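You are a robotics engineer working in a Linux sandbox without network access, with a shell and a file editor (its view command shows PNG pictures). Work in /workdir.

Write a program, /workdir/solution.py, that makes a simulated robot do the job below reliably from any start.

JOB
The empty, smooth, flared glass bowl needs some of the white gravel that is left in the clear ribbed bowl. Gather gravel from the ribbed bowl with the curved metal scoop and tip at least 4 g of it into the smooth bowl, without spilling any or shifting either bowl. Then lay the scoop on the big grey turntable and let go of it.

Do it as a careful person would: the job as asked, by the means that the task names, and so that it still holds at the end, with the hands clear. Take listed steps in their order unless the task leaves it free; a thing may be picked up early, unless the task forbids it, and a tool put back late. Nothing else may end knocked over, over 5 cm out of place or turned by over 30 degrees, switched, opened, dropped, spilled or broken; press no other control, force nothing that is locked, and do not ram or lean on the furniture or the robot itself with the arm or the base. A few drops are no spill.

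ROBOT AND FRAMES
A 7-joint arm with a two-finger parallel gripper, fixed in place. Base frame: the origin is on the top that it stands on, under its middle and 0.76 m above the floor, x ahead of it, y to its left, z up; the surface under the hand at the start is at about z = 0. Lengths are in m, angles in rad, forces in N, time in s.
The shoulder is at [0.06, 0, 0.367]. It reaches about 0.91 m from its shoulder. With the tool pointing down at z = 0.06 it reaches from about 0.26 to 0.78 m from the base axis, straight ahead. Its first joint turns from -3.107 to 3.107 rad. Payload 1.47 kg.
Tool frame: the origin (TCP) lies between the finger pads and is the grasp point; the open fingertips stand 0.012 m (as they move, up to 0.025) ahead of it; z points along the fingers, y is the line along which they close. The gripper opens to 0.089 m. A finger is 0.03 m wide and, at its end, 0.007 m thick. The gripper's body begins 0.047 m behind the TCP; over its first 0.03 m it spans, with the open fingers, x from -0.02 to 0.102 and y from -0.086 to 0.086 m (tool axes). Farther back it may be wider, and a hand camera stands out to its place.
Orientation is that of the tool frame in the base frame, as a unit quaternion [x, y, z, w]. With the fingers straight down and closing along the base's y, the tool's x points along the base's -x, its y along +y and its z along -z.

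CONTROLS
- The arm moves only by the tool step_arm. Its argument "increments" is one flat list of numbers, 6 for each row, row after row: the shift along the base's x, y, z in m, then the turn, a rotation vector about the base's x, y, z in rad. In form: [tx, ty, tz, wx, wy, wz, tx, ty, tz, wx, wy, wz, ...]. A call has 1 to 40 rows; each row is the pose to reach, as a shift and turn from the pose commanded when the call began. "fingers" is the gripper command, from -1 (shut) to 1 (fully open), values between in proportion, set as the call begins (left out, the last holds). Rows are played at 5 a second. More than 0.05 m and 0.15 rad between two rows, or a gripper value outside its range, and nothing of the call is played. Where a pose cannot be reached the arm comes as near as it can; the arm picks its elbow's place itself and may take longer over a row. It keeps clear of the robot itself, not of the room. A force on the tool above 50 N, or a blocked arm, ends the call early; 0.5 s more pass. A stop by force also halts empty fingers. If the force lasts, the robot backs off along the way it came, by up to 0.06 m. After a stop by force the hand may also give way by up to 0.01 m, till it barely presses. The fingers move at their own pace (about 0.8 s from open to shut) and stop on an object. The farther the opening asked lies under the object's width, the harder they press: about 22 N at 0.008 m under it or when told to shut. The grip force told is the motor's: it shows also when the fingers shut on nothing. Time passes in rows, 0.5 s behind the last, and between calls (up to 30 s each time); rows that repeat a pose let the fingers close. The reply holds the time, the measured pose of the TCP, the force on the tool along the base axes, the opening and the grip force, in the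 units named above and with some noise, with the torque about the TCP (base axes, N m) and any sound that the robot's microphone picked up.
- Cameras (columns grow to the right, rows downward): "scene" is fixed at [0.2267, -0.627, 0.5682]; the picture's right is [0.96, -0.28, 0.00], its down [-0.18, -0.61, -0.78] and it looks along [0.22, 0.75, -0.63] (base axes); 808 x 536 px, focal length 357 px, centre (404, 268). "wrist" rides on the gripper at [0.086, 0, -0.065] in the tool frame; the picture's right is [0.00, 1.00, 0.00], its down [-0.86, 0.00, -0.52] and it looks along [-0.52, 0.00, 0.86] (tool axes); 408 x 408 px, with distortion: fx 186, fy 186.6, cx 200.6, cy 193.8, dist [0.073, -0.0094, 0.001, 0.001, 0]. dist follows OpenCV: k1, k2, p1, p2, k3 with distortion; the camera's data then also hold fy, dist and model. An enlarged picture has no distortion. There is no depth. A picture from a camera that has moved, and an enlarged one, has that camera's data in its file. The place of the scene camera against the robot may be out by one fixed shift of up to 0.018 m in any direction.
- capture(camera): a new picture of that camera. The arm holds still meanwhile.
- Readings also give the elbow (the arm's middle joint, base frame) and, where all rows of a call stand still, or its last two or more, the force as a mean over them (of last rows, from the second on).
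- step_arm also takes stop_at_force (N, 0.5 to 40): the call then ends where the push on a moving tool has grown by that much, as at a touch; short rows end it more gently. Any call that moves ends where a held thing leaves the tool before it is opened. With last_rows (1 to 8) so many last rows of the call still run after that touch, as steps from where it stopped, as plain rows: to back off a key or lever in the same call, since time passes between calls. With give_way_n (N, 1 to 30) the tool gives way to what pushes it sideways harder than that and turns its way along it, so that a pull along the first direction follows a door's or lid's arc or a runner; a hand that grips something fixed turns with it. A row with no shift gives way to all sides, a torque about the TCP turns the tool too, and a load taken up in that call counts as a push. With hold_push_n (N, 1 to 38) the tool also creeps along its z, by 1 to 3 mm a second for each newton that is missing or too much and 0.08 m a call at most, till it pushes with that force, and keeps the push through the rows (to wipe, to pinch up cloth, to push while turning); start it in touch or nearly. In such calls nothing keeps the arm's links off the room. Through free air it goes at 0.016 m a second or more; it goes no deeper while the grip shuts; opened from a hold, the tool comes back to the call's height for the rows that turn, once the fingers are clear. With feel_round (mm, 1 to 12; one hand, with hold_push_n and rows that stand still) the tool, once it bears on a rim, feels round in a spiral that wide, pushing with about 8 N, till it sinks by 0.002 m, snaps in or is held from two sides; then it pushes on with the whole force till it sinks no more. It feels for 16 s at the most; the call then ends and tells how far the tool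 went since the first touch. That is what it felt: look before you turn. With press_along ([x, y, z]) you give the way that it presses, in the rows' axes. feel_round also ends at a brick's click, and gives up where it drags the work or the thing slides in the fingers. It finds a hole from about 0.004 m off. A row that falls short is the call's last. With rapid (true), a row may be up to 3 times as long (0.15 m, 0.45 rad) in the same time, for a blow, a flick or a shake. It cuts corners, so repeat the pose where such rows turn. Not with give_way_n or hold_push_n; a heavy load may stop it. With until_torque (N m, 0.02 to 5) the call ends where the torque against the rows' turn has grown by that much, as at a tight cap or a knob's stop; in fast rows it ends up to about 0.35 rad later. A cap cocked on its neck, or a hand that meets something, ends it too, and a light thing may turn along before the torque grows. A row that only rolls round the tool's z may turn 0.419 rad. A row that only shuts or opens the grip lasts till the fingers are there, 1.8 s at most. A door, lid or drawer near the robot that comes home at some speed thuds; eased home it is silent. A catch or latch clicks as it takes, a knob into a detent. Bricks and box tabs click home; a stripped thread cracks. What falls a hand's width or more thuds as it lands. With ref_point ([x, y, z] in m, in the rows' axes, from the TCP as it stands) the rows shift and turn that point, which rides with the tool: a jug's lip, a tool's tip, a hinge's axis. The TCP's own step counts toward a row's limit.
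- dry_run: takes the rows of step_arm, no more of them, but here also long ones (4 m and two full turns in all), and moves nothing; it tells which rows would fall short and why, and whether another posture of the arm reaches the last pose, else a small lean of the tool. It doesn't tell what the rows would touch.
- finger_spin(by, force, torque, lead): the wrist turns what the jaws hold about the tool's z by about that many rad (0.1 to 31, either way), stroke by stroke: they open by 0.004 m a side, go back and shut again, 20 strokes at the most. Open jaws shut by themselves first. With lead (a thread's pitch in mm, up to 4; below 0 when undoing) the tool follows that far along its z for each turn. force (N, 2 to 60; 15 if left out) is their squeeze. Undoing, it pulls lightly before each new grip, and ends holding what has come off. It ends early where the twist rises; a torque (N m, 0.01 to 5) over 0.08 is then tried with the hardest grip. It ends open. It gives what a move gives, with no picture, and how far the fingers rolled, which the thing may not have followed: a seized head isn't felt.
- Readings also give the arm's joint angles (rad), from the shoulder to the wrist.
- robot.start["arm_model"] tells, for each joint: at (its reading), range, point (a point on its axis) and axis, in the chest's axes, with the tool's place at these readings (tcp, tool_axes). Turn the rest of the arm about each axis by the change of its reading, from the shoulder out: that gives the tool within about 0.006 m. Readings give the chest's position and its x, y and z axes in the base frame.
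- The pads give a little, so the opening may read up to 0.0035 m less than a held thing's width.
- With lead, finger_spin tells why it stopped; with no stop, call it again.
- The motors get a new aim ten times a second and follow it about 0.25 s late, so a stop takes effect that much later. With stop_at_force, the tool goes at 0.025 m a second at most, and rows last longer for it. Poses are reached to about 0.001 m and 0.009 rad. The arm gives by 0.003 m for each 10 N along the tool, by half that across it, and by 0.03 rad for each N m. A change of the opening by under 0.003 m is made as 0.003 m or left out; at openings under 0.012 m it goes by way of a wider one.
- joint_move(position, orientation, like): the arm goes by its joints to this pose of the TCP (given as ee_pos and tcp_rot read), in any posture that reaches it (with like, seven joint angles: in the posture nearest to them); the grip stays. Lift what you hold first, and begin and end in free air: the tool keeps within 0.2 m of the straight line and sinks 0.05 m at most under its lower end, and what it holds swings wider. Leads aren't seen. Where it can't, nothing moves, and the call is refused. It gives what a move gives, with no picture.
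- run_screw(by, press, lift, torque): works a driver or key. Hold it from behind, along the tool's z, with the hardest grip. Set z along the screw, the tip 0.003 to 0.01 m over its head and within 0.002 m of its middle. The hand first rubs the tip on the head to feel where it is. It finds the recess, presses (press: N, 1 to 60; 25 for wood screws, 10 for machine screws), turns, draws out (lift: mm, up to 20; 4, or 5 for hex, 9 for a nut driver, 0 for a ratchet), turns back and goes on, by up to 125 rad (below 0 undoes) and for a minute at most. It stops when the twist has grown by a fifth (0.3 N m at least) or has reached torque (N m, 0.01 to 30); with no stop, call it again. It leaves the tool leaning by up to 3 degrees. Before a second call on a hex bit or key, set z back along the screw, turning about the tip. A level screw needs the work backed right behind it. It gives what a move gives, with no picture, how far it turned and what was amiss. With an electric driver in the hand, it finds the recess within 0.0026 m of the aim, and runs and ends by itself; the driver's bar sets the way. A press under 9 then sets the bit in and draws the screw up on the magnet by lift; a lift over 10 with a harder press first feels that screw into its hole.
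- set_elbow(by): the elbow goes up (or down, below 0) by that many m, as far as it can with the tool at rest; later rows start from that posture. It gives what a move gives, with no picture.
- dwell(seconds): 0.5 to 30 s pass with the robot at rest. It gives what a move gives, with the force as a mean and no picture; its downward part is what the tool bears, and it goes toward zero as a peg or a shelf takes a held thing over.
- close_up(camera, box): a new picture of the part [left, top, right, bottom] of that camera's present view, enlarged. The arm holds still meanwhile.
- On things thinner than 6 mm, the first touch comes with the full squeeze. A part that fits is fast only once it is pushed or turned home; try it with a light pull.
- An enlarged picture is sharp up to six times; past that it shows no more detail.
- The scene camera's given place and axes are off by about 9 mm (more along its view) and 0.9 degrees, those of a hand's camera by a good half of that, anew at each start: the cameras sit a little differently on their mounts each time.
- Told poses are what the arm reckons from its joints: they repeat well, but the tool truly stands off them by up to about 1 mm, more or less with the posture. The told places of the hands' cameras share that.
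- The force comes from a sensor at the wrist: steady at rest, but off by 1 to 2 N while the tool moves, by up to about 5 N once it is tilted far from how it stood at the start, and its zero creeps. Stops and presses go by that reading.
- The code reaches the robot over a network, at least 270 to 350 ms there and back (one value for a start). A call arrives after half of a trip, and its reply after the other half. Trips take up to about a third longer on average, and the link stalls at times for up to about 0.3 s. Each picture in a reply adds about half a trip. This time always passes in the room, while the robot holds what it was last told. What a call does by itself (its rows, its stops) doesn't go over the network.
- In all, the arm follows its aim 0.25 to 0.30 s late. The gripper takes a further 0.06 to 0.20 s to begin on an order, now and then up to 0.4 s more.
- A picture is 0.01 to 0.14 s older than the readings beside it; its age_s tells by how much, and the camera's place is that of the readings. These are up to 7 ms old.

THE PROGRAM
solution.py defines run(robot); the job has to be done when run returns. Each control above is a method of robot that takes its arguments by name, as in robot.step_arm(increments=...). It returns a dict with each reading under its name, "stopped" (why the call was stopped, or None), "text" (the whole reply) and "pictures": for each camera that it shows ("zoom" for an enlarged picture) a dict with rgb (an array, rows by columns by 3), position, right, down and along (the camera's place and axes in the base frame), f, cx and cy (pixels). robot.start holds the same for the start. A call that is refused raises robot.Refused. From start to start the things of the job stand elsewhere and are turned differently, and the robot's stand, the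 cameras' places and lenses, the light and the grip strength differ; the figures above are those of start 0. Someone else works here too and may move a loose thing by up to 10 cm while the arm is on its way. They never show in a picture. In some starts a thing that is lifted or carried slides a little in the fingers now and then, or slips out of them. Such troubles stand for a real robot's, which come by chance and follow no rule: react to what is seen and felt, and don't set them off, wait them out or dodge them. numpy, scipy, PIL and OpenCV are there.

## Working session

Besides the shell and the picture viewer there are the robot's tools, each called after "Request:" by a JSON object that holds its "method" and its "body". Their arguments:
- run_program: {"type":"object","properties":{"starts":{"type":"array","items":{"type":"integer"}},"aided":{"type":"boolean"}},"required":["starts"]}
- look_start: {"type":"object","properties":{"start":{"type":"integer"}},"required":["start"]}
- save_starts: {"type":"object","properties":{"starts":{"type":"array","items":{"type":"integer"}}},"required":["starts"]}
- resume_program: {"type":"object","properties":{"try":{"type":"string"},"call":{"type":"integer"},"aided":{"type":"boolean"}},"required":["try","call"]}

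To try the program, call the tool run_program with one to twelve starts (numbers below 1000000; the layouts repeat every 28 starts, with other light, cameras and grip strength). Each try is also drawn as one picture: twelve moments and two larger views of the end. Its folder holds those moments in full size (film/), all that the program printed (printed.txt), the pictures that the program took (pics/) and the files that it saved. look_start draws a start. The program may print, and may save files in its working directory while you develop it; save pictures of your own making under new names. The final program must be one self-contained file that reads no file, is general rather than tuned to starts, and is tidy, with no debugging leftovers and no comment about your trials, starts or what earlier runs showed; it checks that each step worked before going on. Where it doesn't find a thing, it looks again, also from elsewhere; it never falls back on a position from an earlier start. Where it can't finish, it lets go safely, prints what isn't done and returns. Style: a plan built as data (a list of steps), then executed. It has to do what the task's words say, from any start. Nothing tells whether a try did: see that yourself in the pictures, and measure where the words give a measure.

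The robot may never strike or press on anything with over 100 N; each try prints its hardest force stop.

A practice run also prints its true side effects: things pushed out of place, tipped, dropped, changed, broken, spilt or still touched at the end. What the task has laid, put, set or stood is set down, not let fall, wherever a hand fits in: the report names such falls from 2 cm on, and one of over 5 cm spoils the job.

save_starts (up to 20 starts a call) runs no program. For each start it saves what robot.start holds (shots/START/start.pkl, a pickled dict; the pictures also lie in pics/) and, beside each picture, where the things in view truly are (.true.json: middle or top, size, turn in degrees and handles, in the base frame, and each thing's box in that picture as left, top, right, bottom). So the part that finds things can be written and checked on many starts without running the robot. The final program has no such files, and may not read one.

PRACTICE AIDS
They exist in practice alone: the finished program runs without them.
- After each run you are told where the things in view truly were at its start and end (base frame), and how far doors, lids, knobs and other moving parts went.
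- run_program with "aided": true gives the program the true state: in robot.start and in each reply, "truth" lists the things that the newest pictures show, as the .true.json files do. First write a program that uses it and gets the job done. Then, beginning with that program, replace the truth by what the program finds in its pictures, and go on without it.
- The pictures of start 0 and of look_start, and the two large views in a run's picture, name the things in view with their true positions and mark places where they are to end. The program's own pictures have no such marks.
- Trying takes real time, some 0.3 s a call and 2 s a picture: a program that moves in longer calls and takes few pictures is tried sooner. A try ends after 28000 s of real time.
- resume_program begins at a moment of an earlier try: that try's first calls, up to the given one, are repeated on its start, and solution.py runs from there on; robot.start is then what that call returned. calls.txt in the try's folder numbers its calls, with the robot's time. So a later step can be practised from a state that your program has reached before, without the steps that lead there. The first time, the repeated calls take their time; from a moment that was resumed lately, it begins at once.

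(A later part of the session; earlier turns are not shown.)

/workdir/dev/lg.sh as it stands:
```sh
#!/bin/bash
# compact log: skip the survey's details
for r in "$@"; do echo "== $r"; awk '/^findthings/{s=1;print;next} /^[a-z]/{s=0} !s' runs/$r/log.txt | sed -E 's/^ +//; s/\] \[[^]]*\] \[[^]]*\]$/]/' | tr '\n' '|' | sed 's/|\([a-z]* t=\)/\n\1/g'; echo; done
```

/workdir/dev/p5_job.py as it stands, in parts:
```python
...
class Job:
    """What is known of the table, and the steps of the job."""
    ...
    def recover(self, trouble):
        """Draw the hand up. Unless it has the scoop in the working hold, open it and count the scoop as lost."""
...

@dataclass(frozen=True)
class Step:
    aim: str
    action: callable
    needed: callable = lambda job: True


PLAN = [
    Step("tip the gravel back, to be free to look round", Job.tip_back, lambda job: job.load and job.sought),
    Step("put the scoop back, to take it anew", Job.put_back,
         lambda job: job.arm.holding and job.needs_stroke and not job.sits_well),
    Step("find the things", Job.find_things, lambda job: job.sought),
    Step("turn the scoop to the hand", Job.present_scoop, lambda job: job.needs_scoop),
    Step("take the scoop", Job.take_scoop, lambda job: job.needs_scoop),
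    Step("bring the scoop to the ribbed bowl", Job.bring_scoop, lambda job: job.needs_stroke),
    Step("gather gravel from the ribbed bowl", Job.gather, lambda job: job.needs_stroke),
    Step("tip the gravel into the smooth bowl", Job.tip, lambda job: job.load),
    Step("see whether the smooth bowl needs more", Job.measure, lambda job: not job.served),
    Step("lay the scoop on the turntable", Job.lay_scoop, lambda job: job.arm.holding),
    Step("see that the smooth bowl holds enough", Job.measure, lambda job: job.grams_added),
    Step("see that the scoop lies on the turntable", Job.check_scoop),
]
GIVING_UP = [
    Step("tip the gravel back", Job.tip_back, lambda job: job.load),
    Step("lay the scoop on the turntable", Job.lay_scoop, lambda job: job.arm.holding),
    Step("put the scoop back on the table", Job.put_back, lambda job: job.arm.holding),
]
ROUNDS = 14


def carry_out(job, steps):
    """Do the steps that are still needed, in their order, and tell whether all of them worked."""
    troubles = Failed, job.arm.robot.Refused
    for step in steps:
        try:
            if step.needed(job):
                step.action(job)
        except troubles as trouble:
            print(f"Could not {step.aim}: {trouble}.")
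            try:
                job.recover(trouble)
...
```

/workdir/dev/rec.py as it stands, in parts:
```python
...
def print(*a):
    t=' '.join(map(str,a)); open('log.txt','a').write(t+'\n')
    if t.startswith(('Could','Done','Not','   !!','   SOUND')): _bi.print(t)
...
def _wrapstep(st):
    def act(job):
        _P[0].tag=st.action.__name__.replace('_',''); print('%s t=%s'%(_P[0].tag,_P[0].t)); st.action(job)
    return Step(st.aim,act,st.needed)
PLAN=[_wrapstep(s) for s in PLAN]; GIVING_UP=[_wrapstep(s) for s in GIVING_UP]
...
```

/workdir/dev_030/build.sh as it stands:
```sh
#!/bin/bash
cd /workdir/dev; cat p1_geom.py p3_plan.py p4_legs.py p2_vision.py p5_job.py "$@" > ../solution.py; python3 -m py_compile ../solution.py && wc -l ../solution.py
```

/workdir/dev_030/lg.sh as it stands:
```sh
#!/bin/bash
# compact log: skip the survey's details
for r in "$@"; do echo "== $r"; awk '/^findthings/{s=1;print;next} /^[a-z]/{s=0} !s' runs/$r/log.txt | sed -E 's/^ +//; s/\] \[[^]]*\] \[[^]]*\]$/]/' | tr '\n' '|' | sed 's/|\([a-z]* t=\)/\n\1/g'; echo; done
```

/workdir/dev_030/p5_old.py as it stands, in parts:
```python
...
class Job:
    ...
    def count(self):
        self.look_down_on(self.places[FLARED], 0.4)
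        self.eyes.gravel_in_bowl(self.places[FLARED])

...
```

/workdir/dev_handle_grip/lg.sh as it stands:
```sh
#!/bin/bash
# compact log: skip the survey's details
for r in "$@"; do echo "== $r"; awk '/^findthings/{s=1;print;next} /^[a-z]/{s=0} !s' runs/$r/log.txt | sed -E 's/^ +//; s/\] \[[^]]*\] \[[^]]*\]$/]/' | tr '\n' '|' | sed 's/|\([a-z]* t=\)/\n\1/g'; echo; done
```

```bash
cd /workdir/dev && python3 --version && python3 - <<'E'
s=open('p5_job.py').read()
i=s.index('@dataclass(frozen=True)\nclass Step:')
s=s[:i]+'''@dataclass(frozen=True)
class Step:
    """A step of the plan: it is done where it is needed, and may fail so many times before the job is given up."""
    aim: str
    action: callable
    needed: callable = lambda job: True
    tries: int = 4


PLAN = [
    Step("tip the gravel back, to be free to look round", Job.tip_back, lambda job: job.load and job.sought),
    Step("put the scoop back, to take it anew", Job.put_back,
         lambda job: job.arm.holding and job.needs_stroke and not job.sits_well),
    Step("find the things", Job.find_things, lambda job: job.sought, tries=2),
    Step("turn the scoop to the hand", Job.present_scoop, lambda job: job.needs_scoop),
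    Step("take the scoop", Job.take_scoop, lambda job: job.needs_scoop, tries=7),
    Step("bring the scoop to the ribbed bowl", Job.bring_scoop, lambda job: job.needs_stroke, tries=5),
    Step("gather gravel from the ribbed bowl", Job.gather, lambda job: job.needs_stroke, tries=6),
    Step("tip the gravel into the smooth bowl", Job.tip, lambda job: job.load),
    Step("see whether the smooth bowl needs more", Job.measure, lambda job: not job.served),
    Step("lay the scoop on the turntable", Job.lay_scoop, lambda job: job.arm.holding),
    Step("see that the smooth bowl holds enough", Job.measure, lambda job: job.grams_added),
    Step("see that the scoop lies on the turntable", Job.check_scoop),
]
GIVING_UP = [
    Step("tip the gravel back", Job.tip_back, lambda job: job.load),
    Step("lay the scoop on the turntable", Job.lay_scoop, lambda job: job.arm.holding),
    Step("put the scoop back on the table", Job.put_back, lambda job: job.arm.holding),
]


def carry_out(job, steps):
    """Do the steps that are still needed, in their order, up to the first that fails. Return that one, or None."""
    troubles = Failed, job.arm.robot.Refused
    for step in steps:
        try:
            if step.needed(job):
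                step.action(job)
        except troubles as trouble:
            print(f"Could not {step.aim}: {trouble}.")
            try:
                job.recover(trouble)
            except troubles as further:
                with suppress(*troubles):
                    job.recover(further)
            return step
    return None


def give_up(job):
    for step in GIVING_UP:
        carry_out(job, [step])
    if not job.served:
        print(f"Not done: only about {job.grams_seen:.0f} g of gravel were seen in the smooth bowl.")
    if not job.laid:
        print("Not done: the scoop has not been seen to lie on the turntable.")


def run(robot):
    job, failures = Job(robot), []
    while all(failures.count(step) < step.tries for step in PLAN):
        failed = carry_out(job, PLAN)
        if failed is None:
            print(f"Done: about {job.grams_seen:.0f} g of gravel show in the smooth bowl, and the scoop lies on the turntable.")
            return
        failures.append(failed)
    give_up(job)
'''
open('p5_job.py','w').write(s)
s=open('rec.py').read()
s=s.replace("return Step(st.aim,act,st.needed)","return Step(st.aim,act,st.needed,st.tries)")
open('rec.py','w').write(s)
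E
./build.sh rec.py
```

```text
Python 3.13.15
1454 ../solution.py
```

Request:
{"method": "run_program", "body": {"starts": [73,57,49,52,59,60], "aided": true}}

```text
start 73: the program ran to its end; ended at 100 s after 46 calls; force stops 0; side effects: none; picture: runs/031_start73/film.png
truly, at the start (base frame, m): metal scoop middle [0.281, 0.345, 0.021], turned 67.0 degrees; ribbed bowl middle [0.815, 0.417, 0.044], turned 143.0 degrees; flared bowl middle [0.633, 0.22, 0.047], turned -6.0 degrees; turntable top [0.414, 0.021, 0.027], turned -135.0 degrees
truly, at the end (base frame, m): metal scoop middle [0.414, 0.026, 0.047], turned 103.0 degrees; ribbed bowl middle [0.815, 0.417, 0.044], turned 143.0 degrees; flared bowl middle [0.633, 0.22, 0.047], turned -6.0 degrees; turntable top [0.414, 0.021, 0.027], turned -137.0 degrees; turntable plate middle [0.414, 0.021, 0.022], turned to -1.7 degrees (shut 0.0, open 360.0); loaded glue stick middle [0.683, -0.069, 0.092], slid to 0.03 (shut 0.0, open 0.1); glue gun middle [0.683, -0.042, 0.031], turned -90.0 degrees; glue gun trigger middle [0.683, -0.045, 0.038], turned to -0.0 degrees (shut 0.0, open 18.0); wire stand middle [0.683, -0.016, 0.015], turned to -0.0 degrees (shut 0.0, open 60.0); round wooden plaque middle [0.212, -0.071, 0.006], turned -115.0 degrees; sheet of paper middle [0.706, 0.015, 0.003], its own corners [[0.766, 0.127, 0.016], [0.629, 0.118, 0.001], [0.642, -0.097, 0.001], [0.779, -0.089, 0.018]], 100% lying open; outlet switch middle [0.256, -0.2, 0.039], turned to 14.0 degrees (shut -14.0, open 14.0); glue gun plug middle [0.311, -0.254, 0.041], turned -135.0 degrees; glue gun cord middle [0.549, -0.233, 0.011]
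truly, parts that move: loaded glue stick slides from 0 (shut) to 100 (open) mm: 30 at the start, 30 to 30 on the way, 30 at the end; desk fan vanes turns from 0 (shut) to 180 (open) degrees: 0 at the start, 0 to 0 on the way, 0 at the end; turntable plate turns from 0 (shut) to 360 (open) degrees: 0 at the start, -1.7 to 0 on the way, -1.7 at the end; wire stand turns from 0 (shut) to 60 (open) degrees: -0 at the start, -0 to -0 on the way, -0 at the end; glue gun trigger turns from 0 (shut) to 18 (open) degrees: -0 at the start, -0 to -0 on the way, -0 at the end; outlet switch turns from -14 (shut) to 14 (open) degrees: 14 at the start, 14 to 14 on the way, 14 at the end
Done: about 22 g of gravel show in the smooth bowl, and the scoop lies on the turntable.

start 57: the program ran to its end; ended at 104 s after 49 calls; force stops 0; side effects: none; picture: runs/031_start57/film.png
truly, at the start (base frame, m): metal scoop middle [0.492, -0.02, 0.021], turned 8.0 degrees; ribbed bowl middle [0.083, 0.37, 0.044], turned 101.0 degrees; flared bowl middle [0.399, 0.251, 0.047], turned -65.0 degrees; turntable top [0.742, 0.278, 0.027], turned 0.0 degrees
truly, at the end (base frame, m): metal scoop middle [0.746, 0.269, 0.047], turned -154.0 degrees; ribbed bowl middle [0.083, 0.37, 0.044], turned 101.0 degrees; flared bowl middle [0.399, 0.251, 0.047], turned -65.0 degrees; turntable top [0.742, 0.278, 0.027], turned 0.0 degrees; turntable plate middle [0.742, 0.278, 0.022], turned to -0.2 degrees (shut 0.0, open 360.0); loaded glue stick middle [0.616, 0.532, 0.092], slid to 0.03 (shut 0.0, open 0.1); round wooden plaque middle [0.95, 0.2, 0.006], turned 20.0 degrees; glue gun middle [0.597, 0.513, 0.031], turned 45.0 degrees; glue gun trigger middle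 [0.599, 0.515, 0.038], turned to -0.0 degrees (shut 0.0, open 18.0); outlet switch middle [1.01, 0.322, 0.039], turned to 14.0 degrees (shut -14.0, open 14.0); wire stand middle [0.579, 0.494, 0.015], turned to -0.0 degrees (shut 0.0, open 60.0); glue gun plug middle [1.01, 0.4, 0.041], turned 0.0 degrees; sheet of paper middle [0.54, 0.489, 0.003], its own corners [[0.418, 0.452, 0.016], [0.522, 0.361, 0.001], [0.665, 0.523, 0.001], [0.562, 0.613, 0.018]], 100% lying open
truly, parts that move: gold can trigger turns from 0 (shut) to 17 (open) degrees: -0 at the start, -0 to -0 on the way, -0 at the end; loaded glue stick slides from 0 (shut) to 100 (open) mm: 30 at the start, 30 to 30 on the way, 30 at the end; wire stand turns from 0 (shut) to 60 (open) degrees: -0 at the start, -0 to -0 on the way, -0 at the end; turntable plate turns from 0 (shut) to 360 (open) degrees: 0 at the start, -0.2 to 0.1 on the way, -0.2 at the end; outlet switch turns from -14 (shut) to 14 (open) degrees: 14 at the start, 14 to 14 on the way, 14 at the end; glue gun trigger turns from 0 (shut) to 18 (open) degrees: -0 at the start, -0 to -0 on the way, -0 at the end
Done: about 11 g of gravel show in the smooth bowl, and the scoop lies on the turntable.

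start 49: the program ran to its end; ended at 112 s after 50 calls; force stops 0; side effects: none; picture: runs/031_start49/film.png
truly, at the start (base frame, m): metal scoop middle [0.293, 0.248, 0.021], turned -173.0 degrees; ribbed bowl middle [0.781, 0.422, 0.044], turned -136.0 degrees; flared bowl middle [0.579, 0.229, 0.047], turned -126.0 degrees; turntable top [0.414, 0.021, 0.027], turned -135.0 degrees; turntable plate middle [0.414, 0.021, 0.022], turned to 0.0 degrees (shut 0.0, open 360.0); glue gun middle [0.683, -0.042, 0.031], turned -90.0 degrees; glue gun trigger middle [0.683, -0.045, 0.038], turned to -0.0 degrees (shut 0.0, open 18.0); wire stand middle [0.683, -0.016, 0.015], turned to -0.0 degrees (shut 0.0, open 60.0); sheet of paper middle [0.706, 0.015, 0.003], its own corners [[0.766, 0.127, 0.016], [0.629, 0.118, 0.001], [0.642, -0.097, 0.001], [0.779, -0.089, 0.018]], 100% lying open; round wooden plaque middle [0.212, -0.071, 0.006], turned -115.0 degrees; outlet switch middle [0.256, -0.2, 0.039], turned to 14.0 degrees (shut -14.0, open 14.0)
truly, at the end (base frame, m): metal scoop middle [0.405, 0.023, 0.047], turned 72.0 degrees; ribbed bowl middle [0.781, 0.422, 0.044], turned -136.0 degrees; flared bowl middle [0.579, 0.229, 0.047], turned -126.0 degrees; turntable top [0.414, 0.021, 0.027], turned -135.0 degrees; turntable plate middle [0.414, 0.021, 0.022], turned to 0.5 degrees (shut 0.0, open 360.0); loaded glue stick middle [0.683, -0.069, 0.092], slid to 0.03 (shut 0.0, open 0.1); glue gun middle [0.683, -0.042, 0.031], turned -90.0 degrees; round wooden plaque middle [0.212, -0.071, 0.006], turned -115.0 degrees; glue gun trigger middle [0.683, -0.045, 0.038], turned to -0.0 degrees (shut 0.0, open 18.0); wire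 stand middle [0.683, -0.016, 0.015], turned to -0.0 degrees (shut 0.0, open 60.0); outlet switch middle [0.256, -0.2, 0.039], turned to 14.0 degrees (shut -14.0, open 14.0); glue gun plug middle [0.311, -0.254, 0.041], turned -135.0 degrees; sheet of paper middle [0.706, 0.015, 0.003], its own corners [[0.766, 0.127, 0.016], [0.629, 0.118, 0.001], [0.642, -0.097, 0.001], [0.779, -0.089, 0.018]], 100% lying open
truly, parts that move: turntable plate turns from 0 (shut) to 360 (open) degrees: 0 at the start, 0 to 0.7 on the way, 0.5 at the end; glue gun trigger turns from 0 (shut) to 18 (open) degrees: -0 at the start, -0 to -0 on the way, -0 at the end; wire stand turns from 0 (shut) to 60 (open) degrees: -0 at the start, -0 to -0 on the way, -0 at the end; outlet switch turns from -14 (shut) to 14 (open) degrees: 14 at the start, 14 to 14 on the way, 14 at the end; loaded glue stick slides from 0 (shut) to 100 (open) mm: 30 at the start, 30 to 30 on the way, 30 at the end
Done: about 11 g of gravel show in the smooth bowl, and the scoop lies on the turntable.

start 52: the program ran to its end; ended at 149 s after 74 calls; force stops 0; side effects: none; picture: runs/031_start52/film.png
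truly, at the start (base frame, m): metal scoop middle [0.265, 0.281, 0.021], turned 21.0 degrees; ribbed bowl middle [0.806, 0.399, 0.044], turned -135.0 degrees; flared bowl middle [0.631, 0.235, 0.047], turned -62.0 degrees; turntable top [0.414, 0.021, 0.027], turned -135.0 degrees; turntable plate middle [0.414, 0.021, 0.022], turned to 0.0 degrees (shut 0.0, open 360.0); round wooden plaque middle [0.212, -0.071, 0.006], turned -115.0 degrees; outlet switch middle [0.256, -0.2, 0.039], turned to 14.0 degrees (shut -14.0, open 14.0); loaded glue stick middle [0.683, -0.069, 0.092], slid to 0.03 (shut 0.0, open 0.1); sanding block middle [0.113, -0.163, 0.015], turned -60.0 degrees; glue gun plug middle [0.311, -0.254, 0.041], turned -135.0 degrees; glue gun middle [0.683, -0.042, 0.031], turned -90.0 degrees; glue gun trigger middle [0.683, -0.045, 0.038], turned to -0.0 degrees (shut 0.0, open 18.0); wire stand middle [0.683, -0.016, 0.015], turned to -0.0 degrees (shut 0.0, open 60.0)
truly, at the end (base frame, m): metal scoop middle [0.432, 0.028, 0.048], turned 93.0 degrees; ribbed bowl middle [0.806, 0.399, 0.044], turned -135.0 degrees; flared bowl middle [0.631, 0.235, 0.047], turned -62.0 degrees; turntable top [0.414, 0.021, 0.027], turned -134.0 degrees; turntable plate middle [0.414, 0.021, 0.022], turned to 0.6 degrees (shut 0.0, open 360.0); loaded glue stick middle [0.683, -0.069, 0.092], slid to 0.03 (shut 0.0, open 0.1); glue gun middle [0.683, -0.042, 0.031], turned -90.0 degrees; glue gun trigger middle [0.683, -0.045, 0.038], turned to -0.0 degrees (shut 0.0, open 18.0); wire stand middle [0.683, -0.016, 0.015], turned to -0.0 degrees (shut 0.0, open 60.0); round wooden plaque middle [0.212, -0.071, 0.006], turned -115.0 degrees; sheet of paper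 middle [0.706, 0.015, 0.003], its own corners [[0.766, 0.127, 0.016], [0.629, 0.118, 0.001], [0.642, -0.097, 0.001], [0.779, -0.089, 0.018]], 100% lying open; outlet switch middle [0.256, -0.2, 0.039], turned to 14.0 degrees (shut -14.0, open 14.0); glue gun plug middle [0.311, -0.254, 0.041], turned -135.0 degrees; glue gun cord middle [0.549, -0.233, 0.011]
truly, parts that move: turntable plate turns from 0 (shut) to 360 (open) degrees: 0 at the start, 0 to 0.6 on the way, 0.6 at the end; outlet switch turns from -14 (shut) to 14 (open) degrees: 14 at the start, 14 to 14 on the way, 14 at the end; loaded glue stick slides from 0 (shut) to 100 (open) mm: 30 at the start, 30 to 30 on the way, 30 at the end; glue gun trigger turns from 0 (shut) to 18 (open) degrees: -0 at the start, -0 to -0 on the way, -0 at the end; wire stand turns from 0 (shut) to 60 (open) degrees: -0 at the start, -0 to -0 on the way, -0 at the end
Could not take the scoop: the scoop has left the fingers.
Could not take the scoop: the scoop has left the fingers.
Done: about 13 g of gravel show in the smooth bowl, and the scoop lies on the turntable.

start 59: the program ran to its end; ended at 105 s after 51 calls; force stops 0; side effects: none; picture: runs/031_start59/film.png
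truly, at the start (base frame, m): metal scoop middle [0.62, 0.009, 0.021], turned -122.0 degrees; ribbed bowl middle [0.266, 0.373, 0.044], turned -114.0 degrees; flared bowl middle [0.533, 0.258, 0.047], turned -83.0 degrees; turntable top [0.842, 0.278, 0.027], turned 0.0 degrees
truly, at the end (base frame, m): metal scoop middle [0.839, 0.274, 0.047], turned -151.0 degrees; ribbed bowl middle [0.266, 0.373, 0.044], turned -114.0 degrees; flared bowl middle [0.533, 0.258, 0.047], turned -83.0 degrees; turntable top [0.842, 0.278, 0.027], turned 0.0 degrees; turntable plate middle [0.842, 0.278, 0.022], turned to -0.0 degrees (shut 0.0, open 360.0); loaded glue stick middle [0.716, 0.532, 0.092], slid to 0.03 (shut 0.0, open 0.1); glue gun middle [0.697, 0.513, 0.031], turned 45.0 degrees; glue gun trigger middle [0.699, 0.515, 0.038], turned to -0.0 degrees (shut 0.0, open 18.0); round wooden plaque middle [1.05, 0.2, 0.006], turned 20.0 degrees; wire stand middle [0.679, 0.494, 0.015], turned to -0.0 degrees (shut 0.0, open 60.0); sheet of paper middle [0.64, 0.489, 0.003], its own corners [[0.518, 0.452, 0.016], [0.622, 0.361, 0.001], [0.765, 0.523, 0.001], [0.662, 0.613, 0.018]], 100% lying open; outlet switch middle [1.11, 0.322, 0.039], turned to 14.0 degrees (shut -14.0, open 14.0); glue gun plug middle [1.11, 0.4, 0.041], turned 0.0 degrees
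truly, parts that move: gold can trigger turns from 0 (shut) to 17 (open) degrees: -0 at the start, -0 to -0 on the way, -0 at the end; black can trigger turns from 0 (shut) to 17 (open) degrees: -0 at the start, -0 to -0 on the way, -0 at the end; turntable plate turns from 0 (shut) to 360 (open) degrees: 0 at the start, 0 to 0.1 on the way, -0 at the end; loaded glue stick slides from 0 (shut) to 100 (open) mm: 30 at the start, 30 to 30 on the way, 30 at the end; outlet switch turns from -14 (shut) to 14 (open) degrees: 14 at the start, 14 to 14 on the way, 14 at the end; wire stand turns from 0 (shut) to 60 (open) degrees: -0 at the start, -0 to -0 on the way, -0 at the end; glue gun trigger turns from 0 (shut) to 18 (open) degrees: -0 at the start, -0 to -0 on the way, -0 at the end
Done: about 10 g of gravel show in the smooth bowl, and the scoop lies on the turntable.

start 60: the program ran to its end; ended at 102 s after 45 calls; force stops 0; side effects: none; picture: runs/031_start60/film.png
truly, at the start (base frame, m): metal scoop middle [0.561, 0.035, 0.021], turned -77.0 degrees; ribbed bowl middle [0.178, 0.42, 0.044], turned -176.0 degrees; flared bowl middle [0.429, 0.295, 0.047], turned -97.0 degrees; turntable top [0.742, 0.278, 0.027], turned 0.0 degrees
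truly, at the end (base frame, m): metal scoop middle [0.742, 0.275, 0.047], turned -122.0 degrees; ribbed bowl middle [0.178, 0.42, 0.044], turned -176.0 degrees; flared bowl middle [0.429, 0.295, 0.047], turned -97.0 degrees; turntable top [0.742, 0.278, 0.027], turned -1.0 degrees; turntable plate middle [0.742, 0.278, 0.022], turned to -1.3 degrees (shut 0.0, open 360.0); loaded glue stick middle [0.616, 0.532, 0.092], slid to 0.03 (shut 0.0, open 0.1); round wooden plaque middle [0.95, 0.2, 0.006], turned 20.0 degrees; glue gun middle [0.597, 0.513, 0.031], turned 45.0 degrees; glue gun trigger middle [0.599, 0.515, 0.038], turned to -0.0 degrees (shut 0.0, open 18.0); outlet switch middle [1.01, 0.322, 0.039], turned to 14.0 degrees (shut -14.0, open 14.0); wire stand middle [0.579, 0.494, 0.015], turned to -0.0 degrees (shut 0.0, open 60.0); glue gun plug middle [1.01, 0.4, 0.041], turned 0.0 degrees; sheet of paper middle [0.54, 0.489, 0.003], its own corners [[0.418, 0.452, 0.016], [0.522, 0.361, 0.001], [0.665, 0.523, 0.001], [0.562, 0.613, 0.018]], 100% lying open
truly, parts that move: gold can trigger turns from 0 (shut) to 17 (open) degrees: -0 at the start, -0 to -0 on the way, -0 at the end; loaded glue stick slides from 0 (shut) to 100 (open) mm: 30 at the start, 30 to 30 on the way, 30 at the end; wire stand turns from 0 (shut) to 60 (open) degrees: -0 at the start, -0 to -0 on the way, -0 at the end; turntable plate turns from 0 (shut) to 360 (open) degrees: 0 at the start, -1.6 to 0 on the way, -1.3 at the end; outlet switch turns from -14 (shut) to 14 (open) degrees: 14 at the start, 14 to 14 on the way, 14 at the end; glue gun trigger turns from 0 (shut) to 18 (open) degrees: -0 at the start, -0 to -0 on the way, -0 at the end
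Done: about 20 g of gravel show in the smooth bowl, and the scoop lies on the turntable.
```

```bash
cd /workdir; dev/lg.sh 031_start73 031_start57 031_start49 031_start52 031_start59 031_start60 | cut -c1-420
```

```text
== 031_start73
findthings t=0.0
presentscoop t=22.6
takescoop t=22.6|route ease 1.00 [[246.0, 0.0, 0.0]]|#9 scoop r0.13 [2/0 a0.81 v0.96]|#10 scoop r0.13 [1/-1 a0.80 v0.87]|close [] 0.0731|#11 slide [-1.2 -2.1 -1.4  0.7 -9.6] a0.86 gap 0.0731
bringscoop t=48.3|route ease 0.40 [[-9.0, -4.0, 0.0], [-9.0, 49.0, -49.0], [-9.0, -4.0, 0.0], [-4.0, 20.0, 35.0]]|#12 slide [-0.8 -2.  -1.4  0.5 -9.5] a0.82 gap 0.0731|#12 ribbed r0.13 [2 a0.91 v0.62 gnan]
gather t=52.5|route ease 0.41 [[-9.0, -4.0, 0.0], [-9.0, 49.0, -49.0], [-9.0, -4.0, 0.0], [-4.0, 20.0, 35.0]]|#13 slide [-1.5 -2.1 -0.2  0.2 -9.7] a0.78 gap 0.0731|count_load -> 12
tip t=66.2|route ease 1.00 [[-9.0, -4.0, 0.0], [-5.0, 20.0, 35.0]]|#14 slide [-1.9 -2.2 -0.2  0.2 -8.4] a0.81 gap 0.0731|#14 smooth r0.13 [2 a0.77 v0.65]|#15 slide [ -1.   -2.    0.6   0.6 -10.2] a0.90 gap 0.0731|count_load -> 0
layscoop t=79.6|route ease 1.00 [[-75.0, 0.0, 0.0]]|#16 slide [-1.4 -2.2 -0.2  0.5 -8.5] a0.92 gap 0.0731|#16 turnta r0.13 [2 a0.71 v0.44 gnan]|stop: row 5: the force on the tool changed by [0.4, -0.6, -1.2] z 0.0525 scoopz 0.049 t 89.0
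measure t=92.7|#17 smooth r0.13 [3 a0.94 v1.00]|count_pebbles -> 26
checkscoop t=96.1|#19 scoop r0.13 [2/0 a0.78 v1.00]|Done: about 22 g of gravel show in the smooth bowl, and the scoop lies on the turntable.
end t= 99.4|
== 031_start57
findthings t=0.0
presentscoop t=23.8
takescoop t=23.8|route ease 0.47 [[186.0, 0.0, 0.0], [186.0, -4.0, 0.0], [186.0, 66.0, 0.0]]|#9 scoop r0.13 [0/1 a0.87 v0.88]|#10 scoop r0.13 [1/0 a0.86 v0.83]|close [] 0.0727|#11 slide [ -1.6  -1.4  -1.4  -0.6 -10.9] a0.91 gap 0.0727
bringscoop t=48.6|route ease 0.63 [[-217.0, -4.0, 0.0], [-217.0, 66.0, 0.0], [-277.0, -4.0, 0.0], [-282.0, 33.0, -23.0]]|#12 slide [ -1.4  -2.6  -2.   -0.4 -17. ] a0.78 gap 0.0712|#12 ribbed r0.13 [3 a0.90 v0.65 gnan]
gather t=52.4|route ease 0.89 [[143.0, -4.0, 0.0], [143.0, 55.0, 0.0], [83.0, -4.0, 0.0], [78.0, 33.0, -23.0]]|#13 slide [ -0.5  -3.3  -2.4  -0.6 -19.5] a0.70 gap 0.0703|count_load -> 5
tip t=65.8|route ease 0.93 [[82.0, -4.0, 0.0], [78.0, 33.0, -23.0]]|#14 slide [ -1.9  -3.5  -4.4  -1.3 -25.5] a0.79 gap 0.0684|#14 smooth r0.13 [2 a0.68 v0.35]|#15 slide [ -2.4  -3.8  -6.1  -1.1 -26.1] a0.71 gap 0.0684|count_load -> 0
layscoop t=80.7|route ease 0.94 [[30.0, 0.0, 0.0]]|#16 slide [ -2.   -4.   -8.5  -0.8 -34.3] a0.85 gap 0.0648|#16 turnta r0.13 [2 a0.56 v0.38 gnan]|stop: row 5: the force on the tool changed by [0.0, -0.5, 0.4] z 0.0515 scoopz 0.058 t 89.9
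measure t=93.7|#17 smooth r0.13 [1 a0.94 v1.00]|count_pebbles -> 13
checkscoop t=97.9|#19 scoop r0.13 [3/-3 a0.73 v1.00]|Done: about 11 g of gravel show in the smooth bowl, and the scoop lies on the turntable.
end t= 103.3|
== 031_start49
findthings t=0.0
presentscoop t=9.3|#7 scoop r0.13 [1/0 a0.85 v1.00]|#8 scoop r0.13 [1/0 a0.84 v1.00]|close [0] 0.0736
takescoop t=41.6|route ease 0.47 [[-33.0, 0.0, 0.0], [-18.0, -4.0, 0.0], [-18.0, 57.0, -40.0]]|#9 scoop r0.13 [0/2 a0.88 v0.91]|#10 scoop r0.13 [0/0 a0.83 v0.87]|close [] 0.0733|#11 slide [ 0.  -1.3 -1.8 -1.2 -7.2] a0.88 gap 0.0733
bringscoop t=59.9|route ease 0.97 [[-20.0, -4.0, 0.0], [-20.0, 57.0, -40.0], [-80.0, -4.0, 0.0], [-85.0, 40.0, 0.0]]|#12 slide [ -0.5  -1.7  -2.2  -0.8 -11.9] a0.87 gap 0.0724|#12 ribbed r0.13 [3 a0.86 v0.72 gnan]
gather t=64.5|route ease 0.87 [[-20.0, -4.0, 0.0], [-20.0, 57.0, -40.0], [-80.0, -4.0, 0.0], [-84.0, 40.0, 0.0]]|#13 slide [ -0.3  -2.9  -2.3  -1.  -18.5] a0.77 gap 0.0704|count_load -> 8
tip t=79.0|route ease 1.00 [[-61.0, -4.0, 0.0], [-66.0, 40.0, 0.0]]|#14 slide [ -0.1  -2.9  -3.2  -1.4 -22.2] a0.87 gap 0.0695|#14 smooth r0.13 [1 a0.70 v0.43]|#15 slide [ -0.8  -3.3  -3.3  -0.8 -21.3] a0.78 gap 0.0695|count_load -> 0
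layscoop t=93.2|route ease 0.48 [[-105.0, 0.0, 0.0]]|#16 slide [ -0.2  -3.1  -3.9  -1.4 -24.8] a0.80 gap 0.0683|#16 turnta r0.13 [1 a0.75 v0.40 gnan]|stop: row 5: the force on the tool changed by [0.1, 0.1, 0.2] z 0.0508 scoopz 0.053 t 102.2
measure t=106.0|#17 smooth r0.13 [1 a0.94 v1.00]|count_pebbles -> 13
checkscoop t=107.9|#19 scoop r0.13 [3/-2 a0.72 v1.00]|Done: about 11 g of gravel show in the smooth bowl, and the scoop lies on the turntable.
end t= 111.5|
== 031_start52
findthings t=0.0
presentscoop t=7.7
takescoop t=7.7|route ease 0.64 [[202.0, 0.0, 0.0], [67.0, -4.0, 0.0], [67.0, 49.0, 49.0]]|#7 scoop r0.13 [2/0 a0.87 v0.93]|#8 scoop r0.13 [2/0 a0.89 v0.87]|close [] 0.0728|#9 slide [  0.1  -1.2  -0.3  -0.5 -11.6] a0.90 gap 0.0728|stop: row 8: the held thing left the tool; th [0.4, -0.1, 0.2] z 0.1328 scoopz 0.021 t 35.4|Could not take the scoop: the scoop has left the fingers.
findthings t=40.3
presentscoop t=42.0
takescoop t=42.0|route ease 1.49 [[208.0, 0.0, 0.0]]|#12 scoop r0.13 [2/0 a0.87 v0.91]|#13 scoop r0.13 [2/0 a0.87 v0.87]|close [] 0.0728|#14 slide [  0.8  -1.4  -0.6  -0.2 -11.8] a0.90 gap 0.0728|stop: row 6: the held thing left the tool; th [0.1, 0.0, 0.4] z 0.104 scoopz 0.021 t 63.5|Could not take the scoop: the scoop has left the fingers.
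findthings t=68.6
presentscoop t=70.4
takescoop t=70.4|route ease 0.54 [[205.0, 0.0, 0.0], [70.0, -4.0, 0.0], [70.0, 49.0, 49.0]]|#17 scoop r0.13 [1/0 a0.87 v0.91]|#18 scoop r0.13 [2/0 a0.83 v0.87]|close [] 0.0733|#19 slide [-1.8  1.4 -2.1  0.9  8. ] a0.91 gap 0.0733
bringscoop t=91.3|route ease 0.49 [[-289.0, -4.0, 0.0], [-289.0, 49.0, 49.0], [-289.0, -4.0, 0.0], [-284.0, 40.0, 0.0]]|#20 slide [-2.   2.2 -2.3  1.2 16.4] a0.91 gap 0.0715|#20 ribbed r0.13 [2 a0.88 v0.71 gnan]
gather t=96.2|route ease 0.50 [[72.0, -4.0, 0.0], [72.0, 57.0, 40.0], [72.0, -4.0, 0.0], [76.0, 40.0, 0.0]]|#21 slide [-3.4  2.8 -3.4  1.  14.6] a0.82 gap 0.0715|count_load -> 6
tip t=109.9|route ease 1.00 [[72.0, -4.0, 0.0], [77.0, 40.0, 0.0]]|#22 slide [-2.3  2.7 -3.   1.7 18. ] a0.77 gap 0.0707|#22 smooth r0.13 [6 a0.82 v0.44]|#23 slide [-2.3  2.9 -3.7  1.5 20.6] a0.90 gap 0.0701|count_load -> 0
layscoop t=123.0|route ease 1.16 [[-90.0, 0.0, 0.0]]|#24 slide [-2.6  3.3 -5.6  1.3 24.3] a0.82 gap 0.0688|#24 turnta r0.13 [1 a0.68 v0.40 gnan]|stop: row 5: the force on the tool changed by [0.2, 0.0, 0.9] z 0.0505 scoopz 0.055 t 138.1
measure t=141.8|#25 smooth r0.13 [3 a0.95 v1.00]|count_pebbles -> 15
checkscoop t=145.3|#27 scoop r0.13 [5/0 a0.77 v1.00]|Done: about 13 g of gravel show in the smooth bowl, and the scoop lies on the turntable.
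end t= 148.7|
== 031_start59
findthings t=0.0
presentscoop t=23.4
takescoop t=23.4|route ease 1.12 [[58.0, 0.0, 0.0], [118.0, -4.0, 0.0], [118.0, 66.0, 0.0]]|#9 scoop r0.13 [1/0 a0.81 v0.94]|#10 scoop r0.13 [0/0 a0.83 v0.87]|close [] 0.0728|#11 slide [-1.7 -1.8 -3.1 -0.7 -7.2] a0.91 gap 0.0728
bringscoop t=47.5|route ease 0.95 [[116.0, -4.0, 0.0], [116.0, 55.0, 0.0], [76.0, -4.0, 0.0], [72.0, 20.0, -35.0]]|#12 slide [ -1.9  -1.6  -1.4  -0.8 -11.8] a0.85 gap 0.0728|#12 ribbed r0.13 [1 a0.92 v0.70 gnan] [49 a0.38 v0.51 gnan]
gather t=51.2|route ease 1.00 [[106.0, -4.0, 0.0], [106.0, 55.0, 0.0], [46.0, -4.0, 0.0], [42.0, 33.0, -23.0]]|#13 slide [-1.6 -0.6 -1.4 -2.7 -9.9] a0.77 gap 0.0724|count_load -> 6
tip t=64.3|route ease 1.00 [[65.0, -4.0, 0.0], [60.0, 20.0, -35.0]]|#14 slide [ -2.   -1.9  -0.4  -1.1 -13.4] a0.76 gap 0.0724|#14 smooth r0.13 [1 a0.74 v0.31]|#15 slide [ -1.3  -2.   -0.9  -1.6 -12.4] a0.78 gap 0.0724|count_load -> 0
layscoop t=78.1|route ease 0.34 [[30.0, 0.0, 0.0]]|#16 slide [ -2.3  -1.7  -0.7  -1.1 -12.4] a0.88 gap 0.0724|#16 turnta r0.13 [2 a0.75 v0.42 gnan]|stop: row 5: the force on the tool changed by [0.0, 0.2, 0.7] z 0.0509 scoopz 0.047 t 91.5
measure t=95.4|#17 smooth r0.13 [2 a0.95 v1.00]|count_pebbles -> 12
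checkscoop t=99.0|#19 scoop r0.13 [4/-3 a0.73 v1.00]|Done: about 10 g of gravel show in the smooth bowl, and the scoop lies on the turntable.
end t= 104.1|
== 031_start60
findthings t=0.0
presentscoop t=21.6
takescoop t=21.6|route ease 1.00 [[103.0, 0.0, 0.0], [118.0, -4.0, 0.0], [118.0, 66.0, 0.0]]|#9 scoop r0.13 [1/0 a0.85 v0.93]|#10 scoop r0.13 [1/0 a0.91 v0.85]|close [] 0.0728|#11 slide [ -1.   -1.2  -0.7  -1.  -10.4] a0.88 gap 0.0728
bringscoop t=48.1|route ease 1.00 [[147.0, -4.0, 0.0], [147.0, 66.0, 0.0], [147.0, -4.0, 0.0], [152.0, 40.0, 0.0]]|#12 slide [ -1.3  -1.3  -0.4  -0.6 -10. ] a0.78 gap 0.0728|#12 ribbed r0.13 [1 a0.85 v0.69 gnan]
gather t=52.6|route ease 1.00 [[147.0, -4.0, 0.0], [147.0, 66.0, 0.0], [147.0, -4.0, 0.0], [152.0, 40.0, 0.0]]|#13 slide [ -1.7  -1.1   1.2  -1.1 -11.8] a0.81 gap 0.0724|count_load -> 7
tip t=67.5|route ease 1.00 [[147.0, -4.0, 0.0], [152.0, 40.0, 0.0]]|#14 slide [ -1.7  -1.2   1.2  -1.4 -11.5] a0.84 gap 0.0724|#14 smooth r0.13 [3 a0.87 v0.46]|#15 slide [ -1.5  -1.3   1.4  -0.9 -11.2] a0.80 gap 0.0724|count_load -> 0
layscoop t=81.8|route ease 1.00 [[60.0, 0.0, 0.0]]|#16 slide [ -1.7  -1.2   0.9  -0.9 -11.5] a0.90 gap 0.0724|#16 turnta r0.13 [0 a0.76 v0.42 gnan]|stop: row 5: the force on the tool changed by [-0.6, -0.4, 0.7] z 0.0524 scoopz 0.047 t 91.8
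measure t=95.5|#17 smooth r0.13 [1 a0.95 v1.00]|count_pebbles -> 23
checkscoop t=97.6|#19 scoop r0.13 [1/1 a0.76 v1.00]|Done: about 20 g of gravel show in the smooth bowl, and the scoop lies on the turntable.
end t= 101.4|
```

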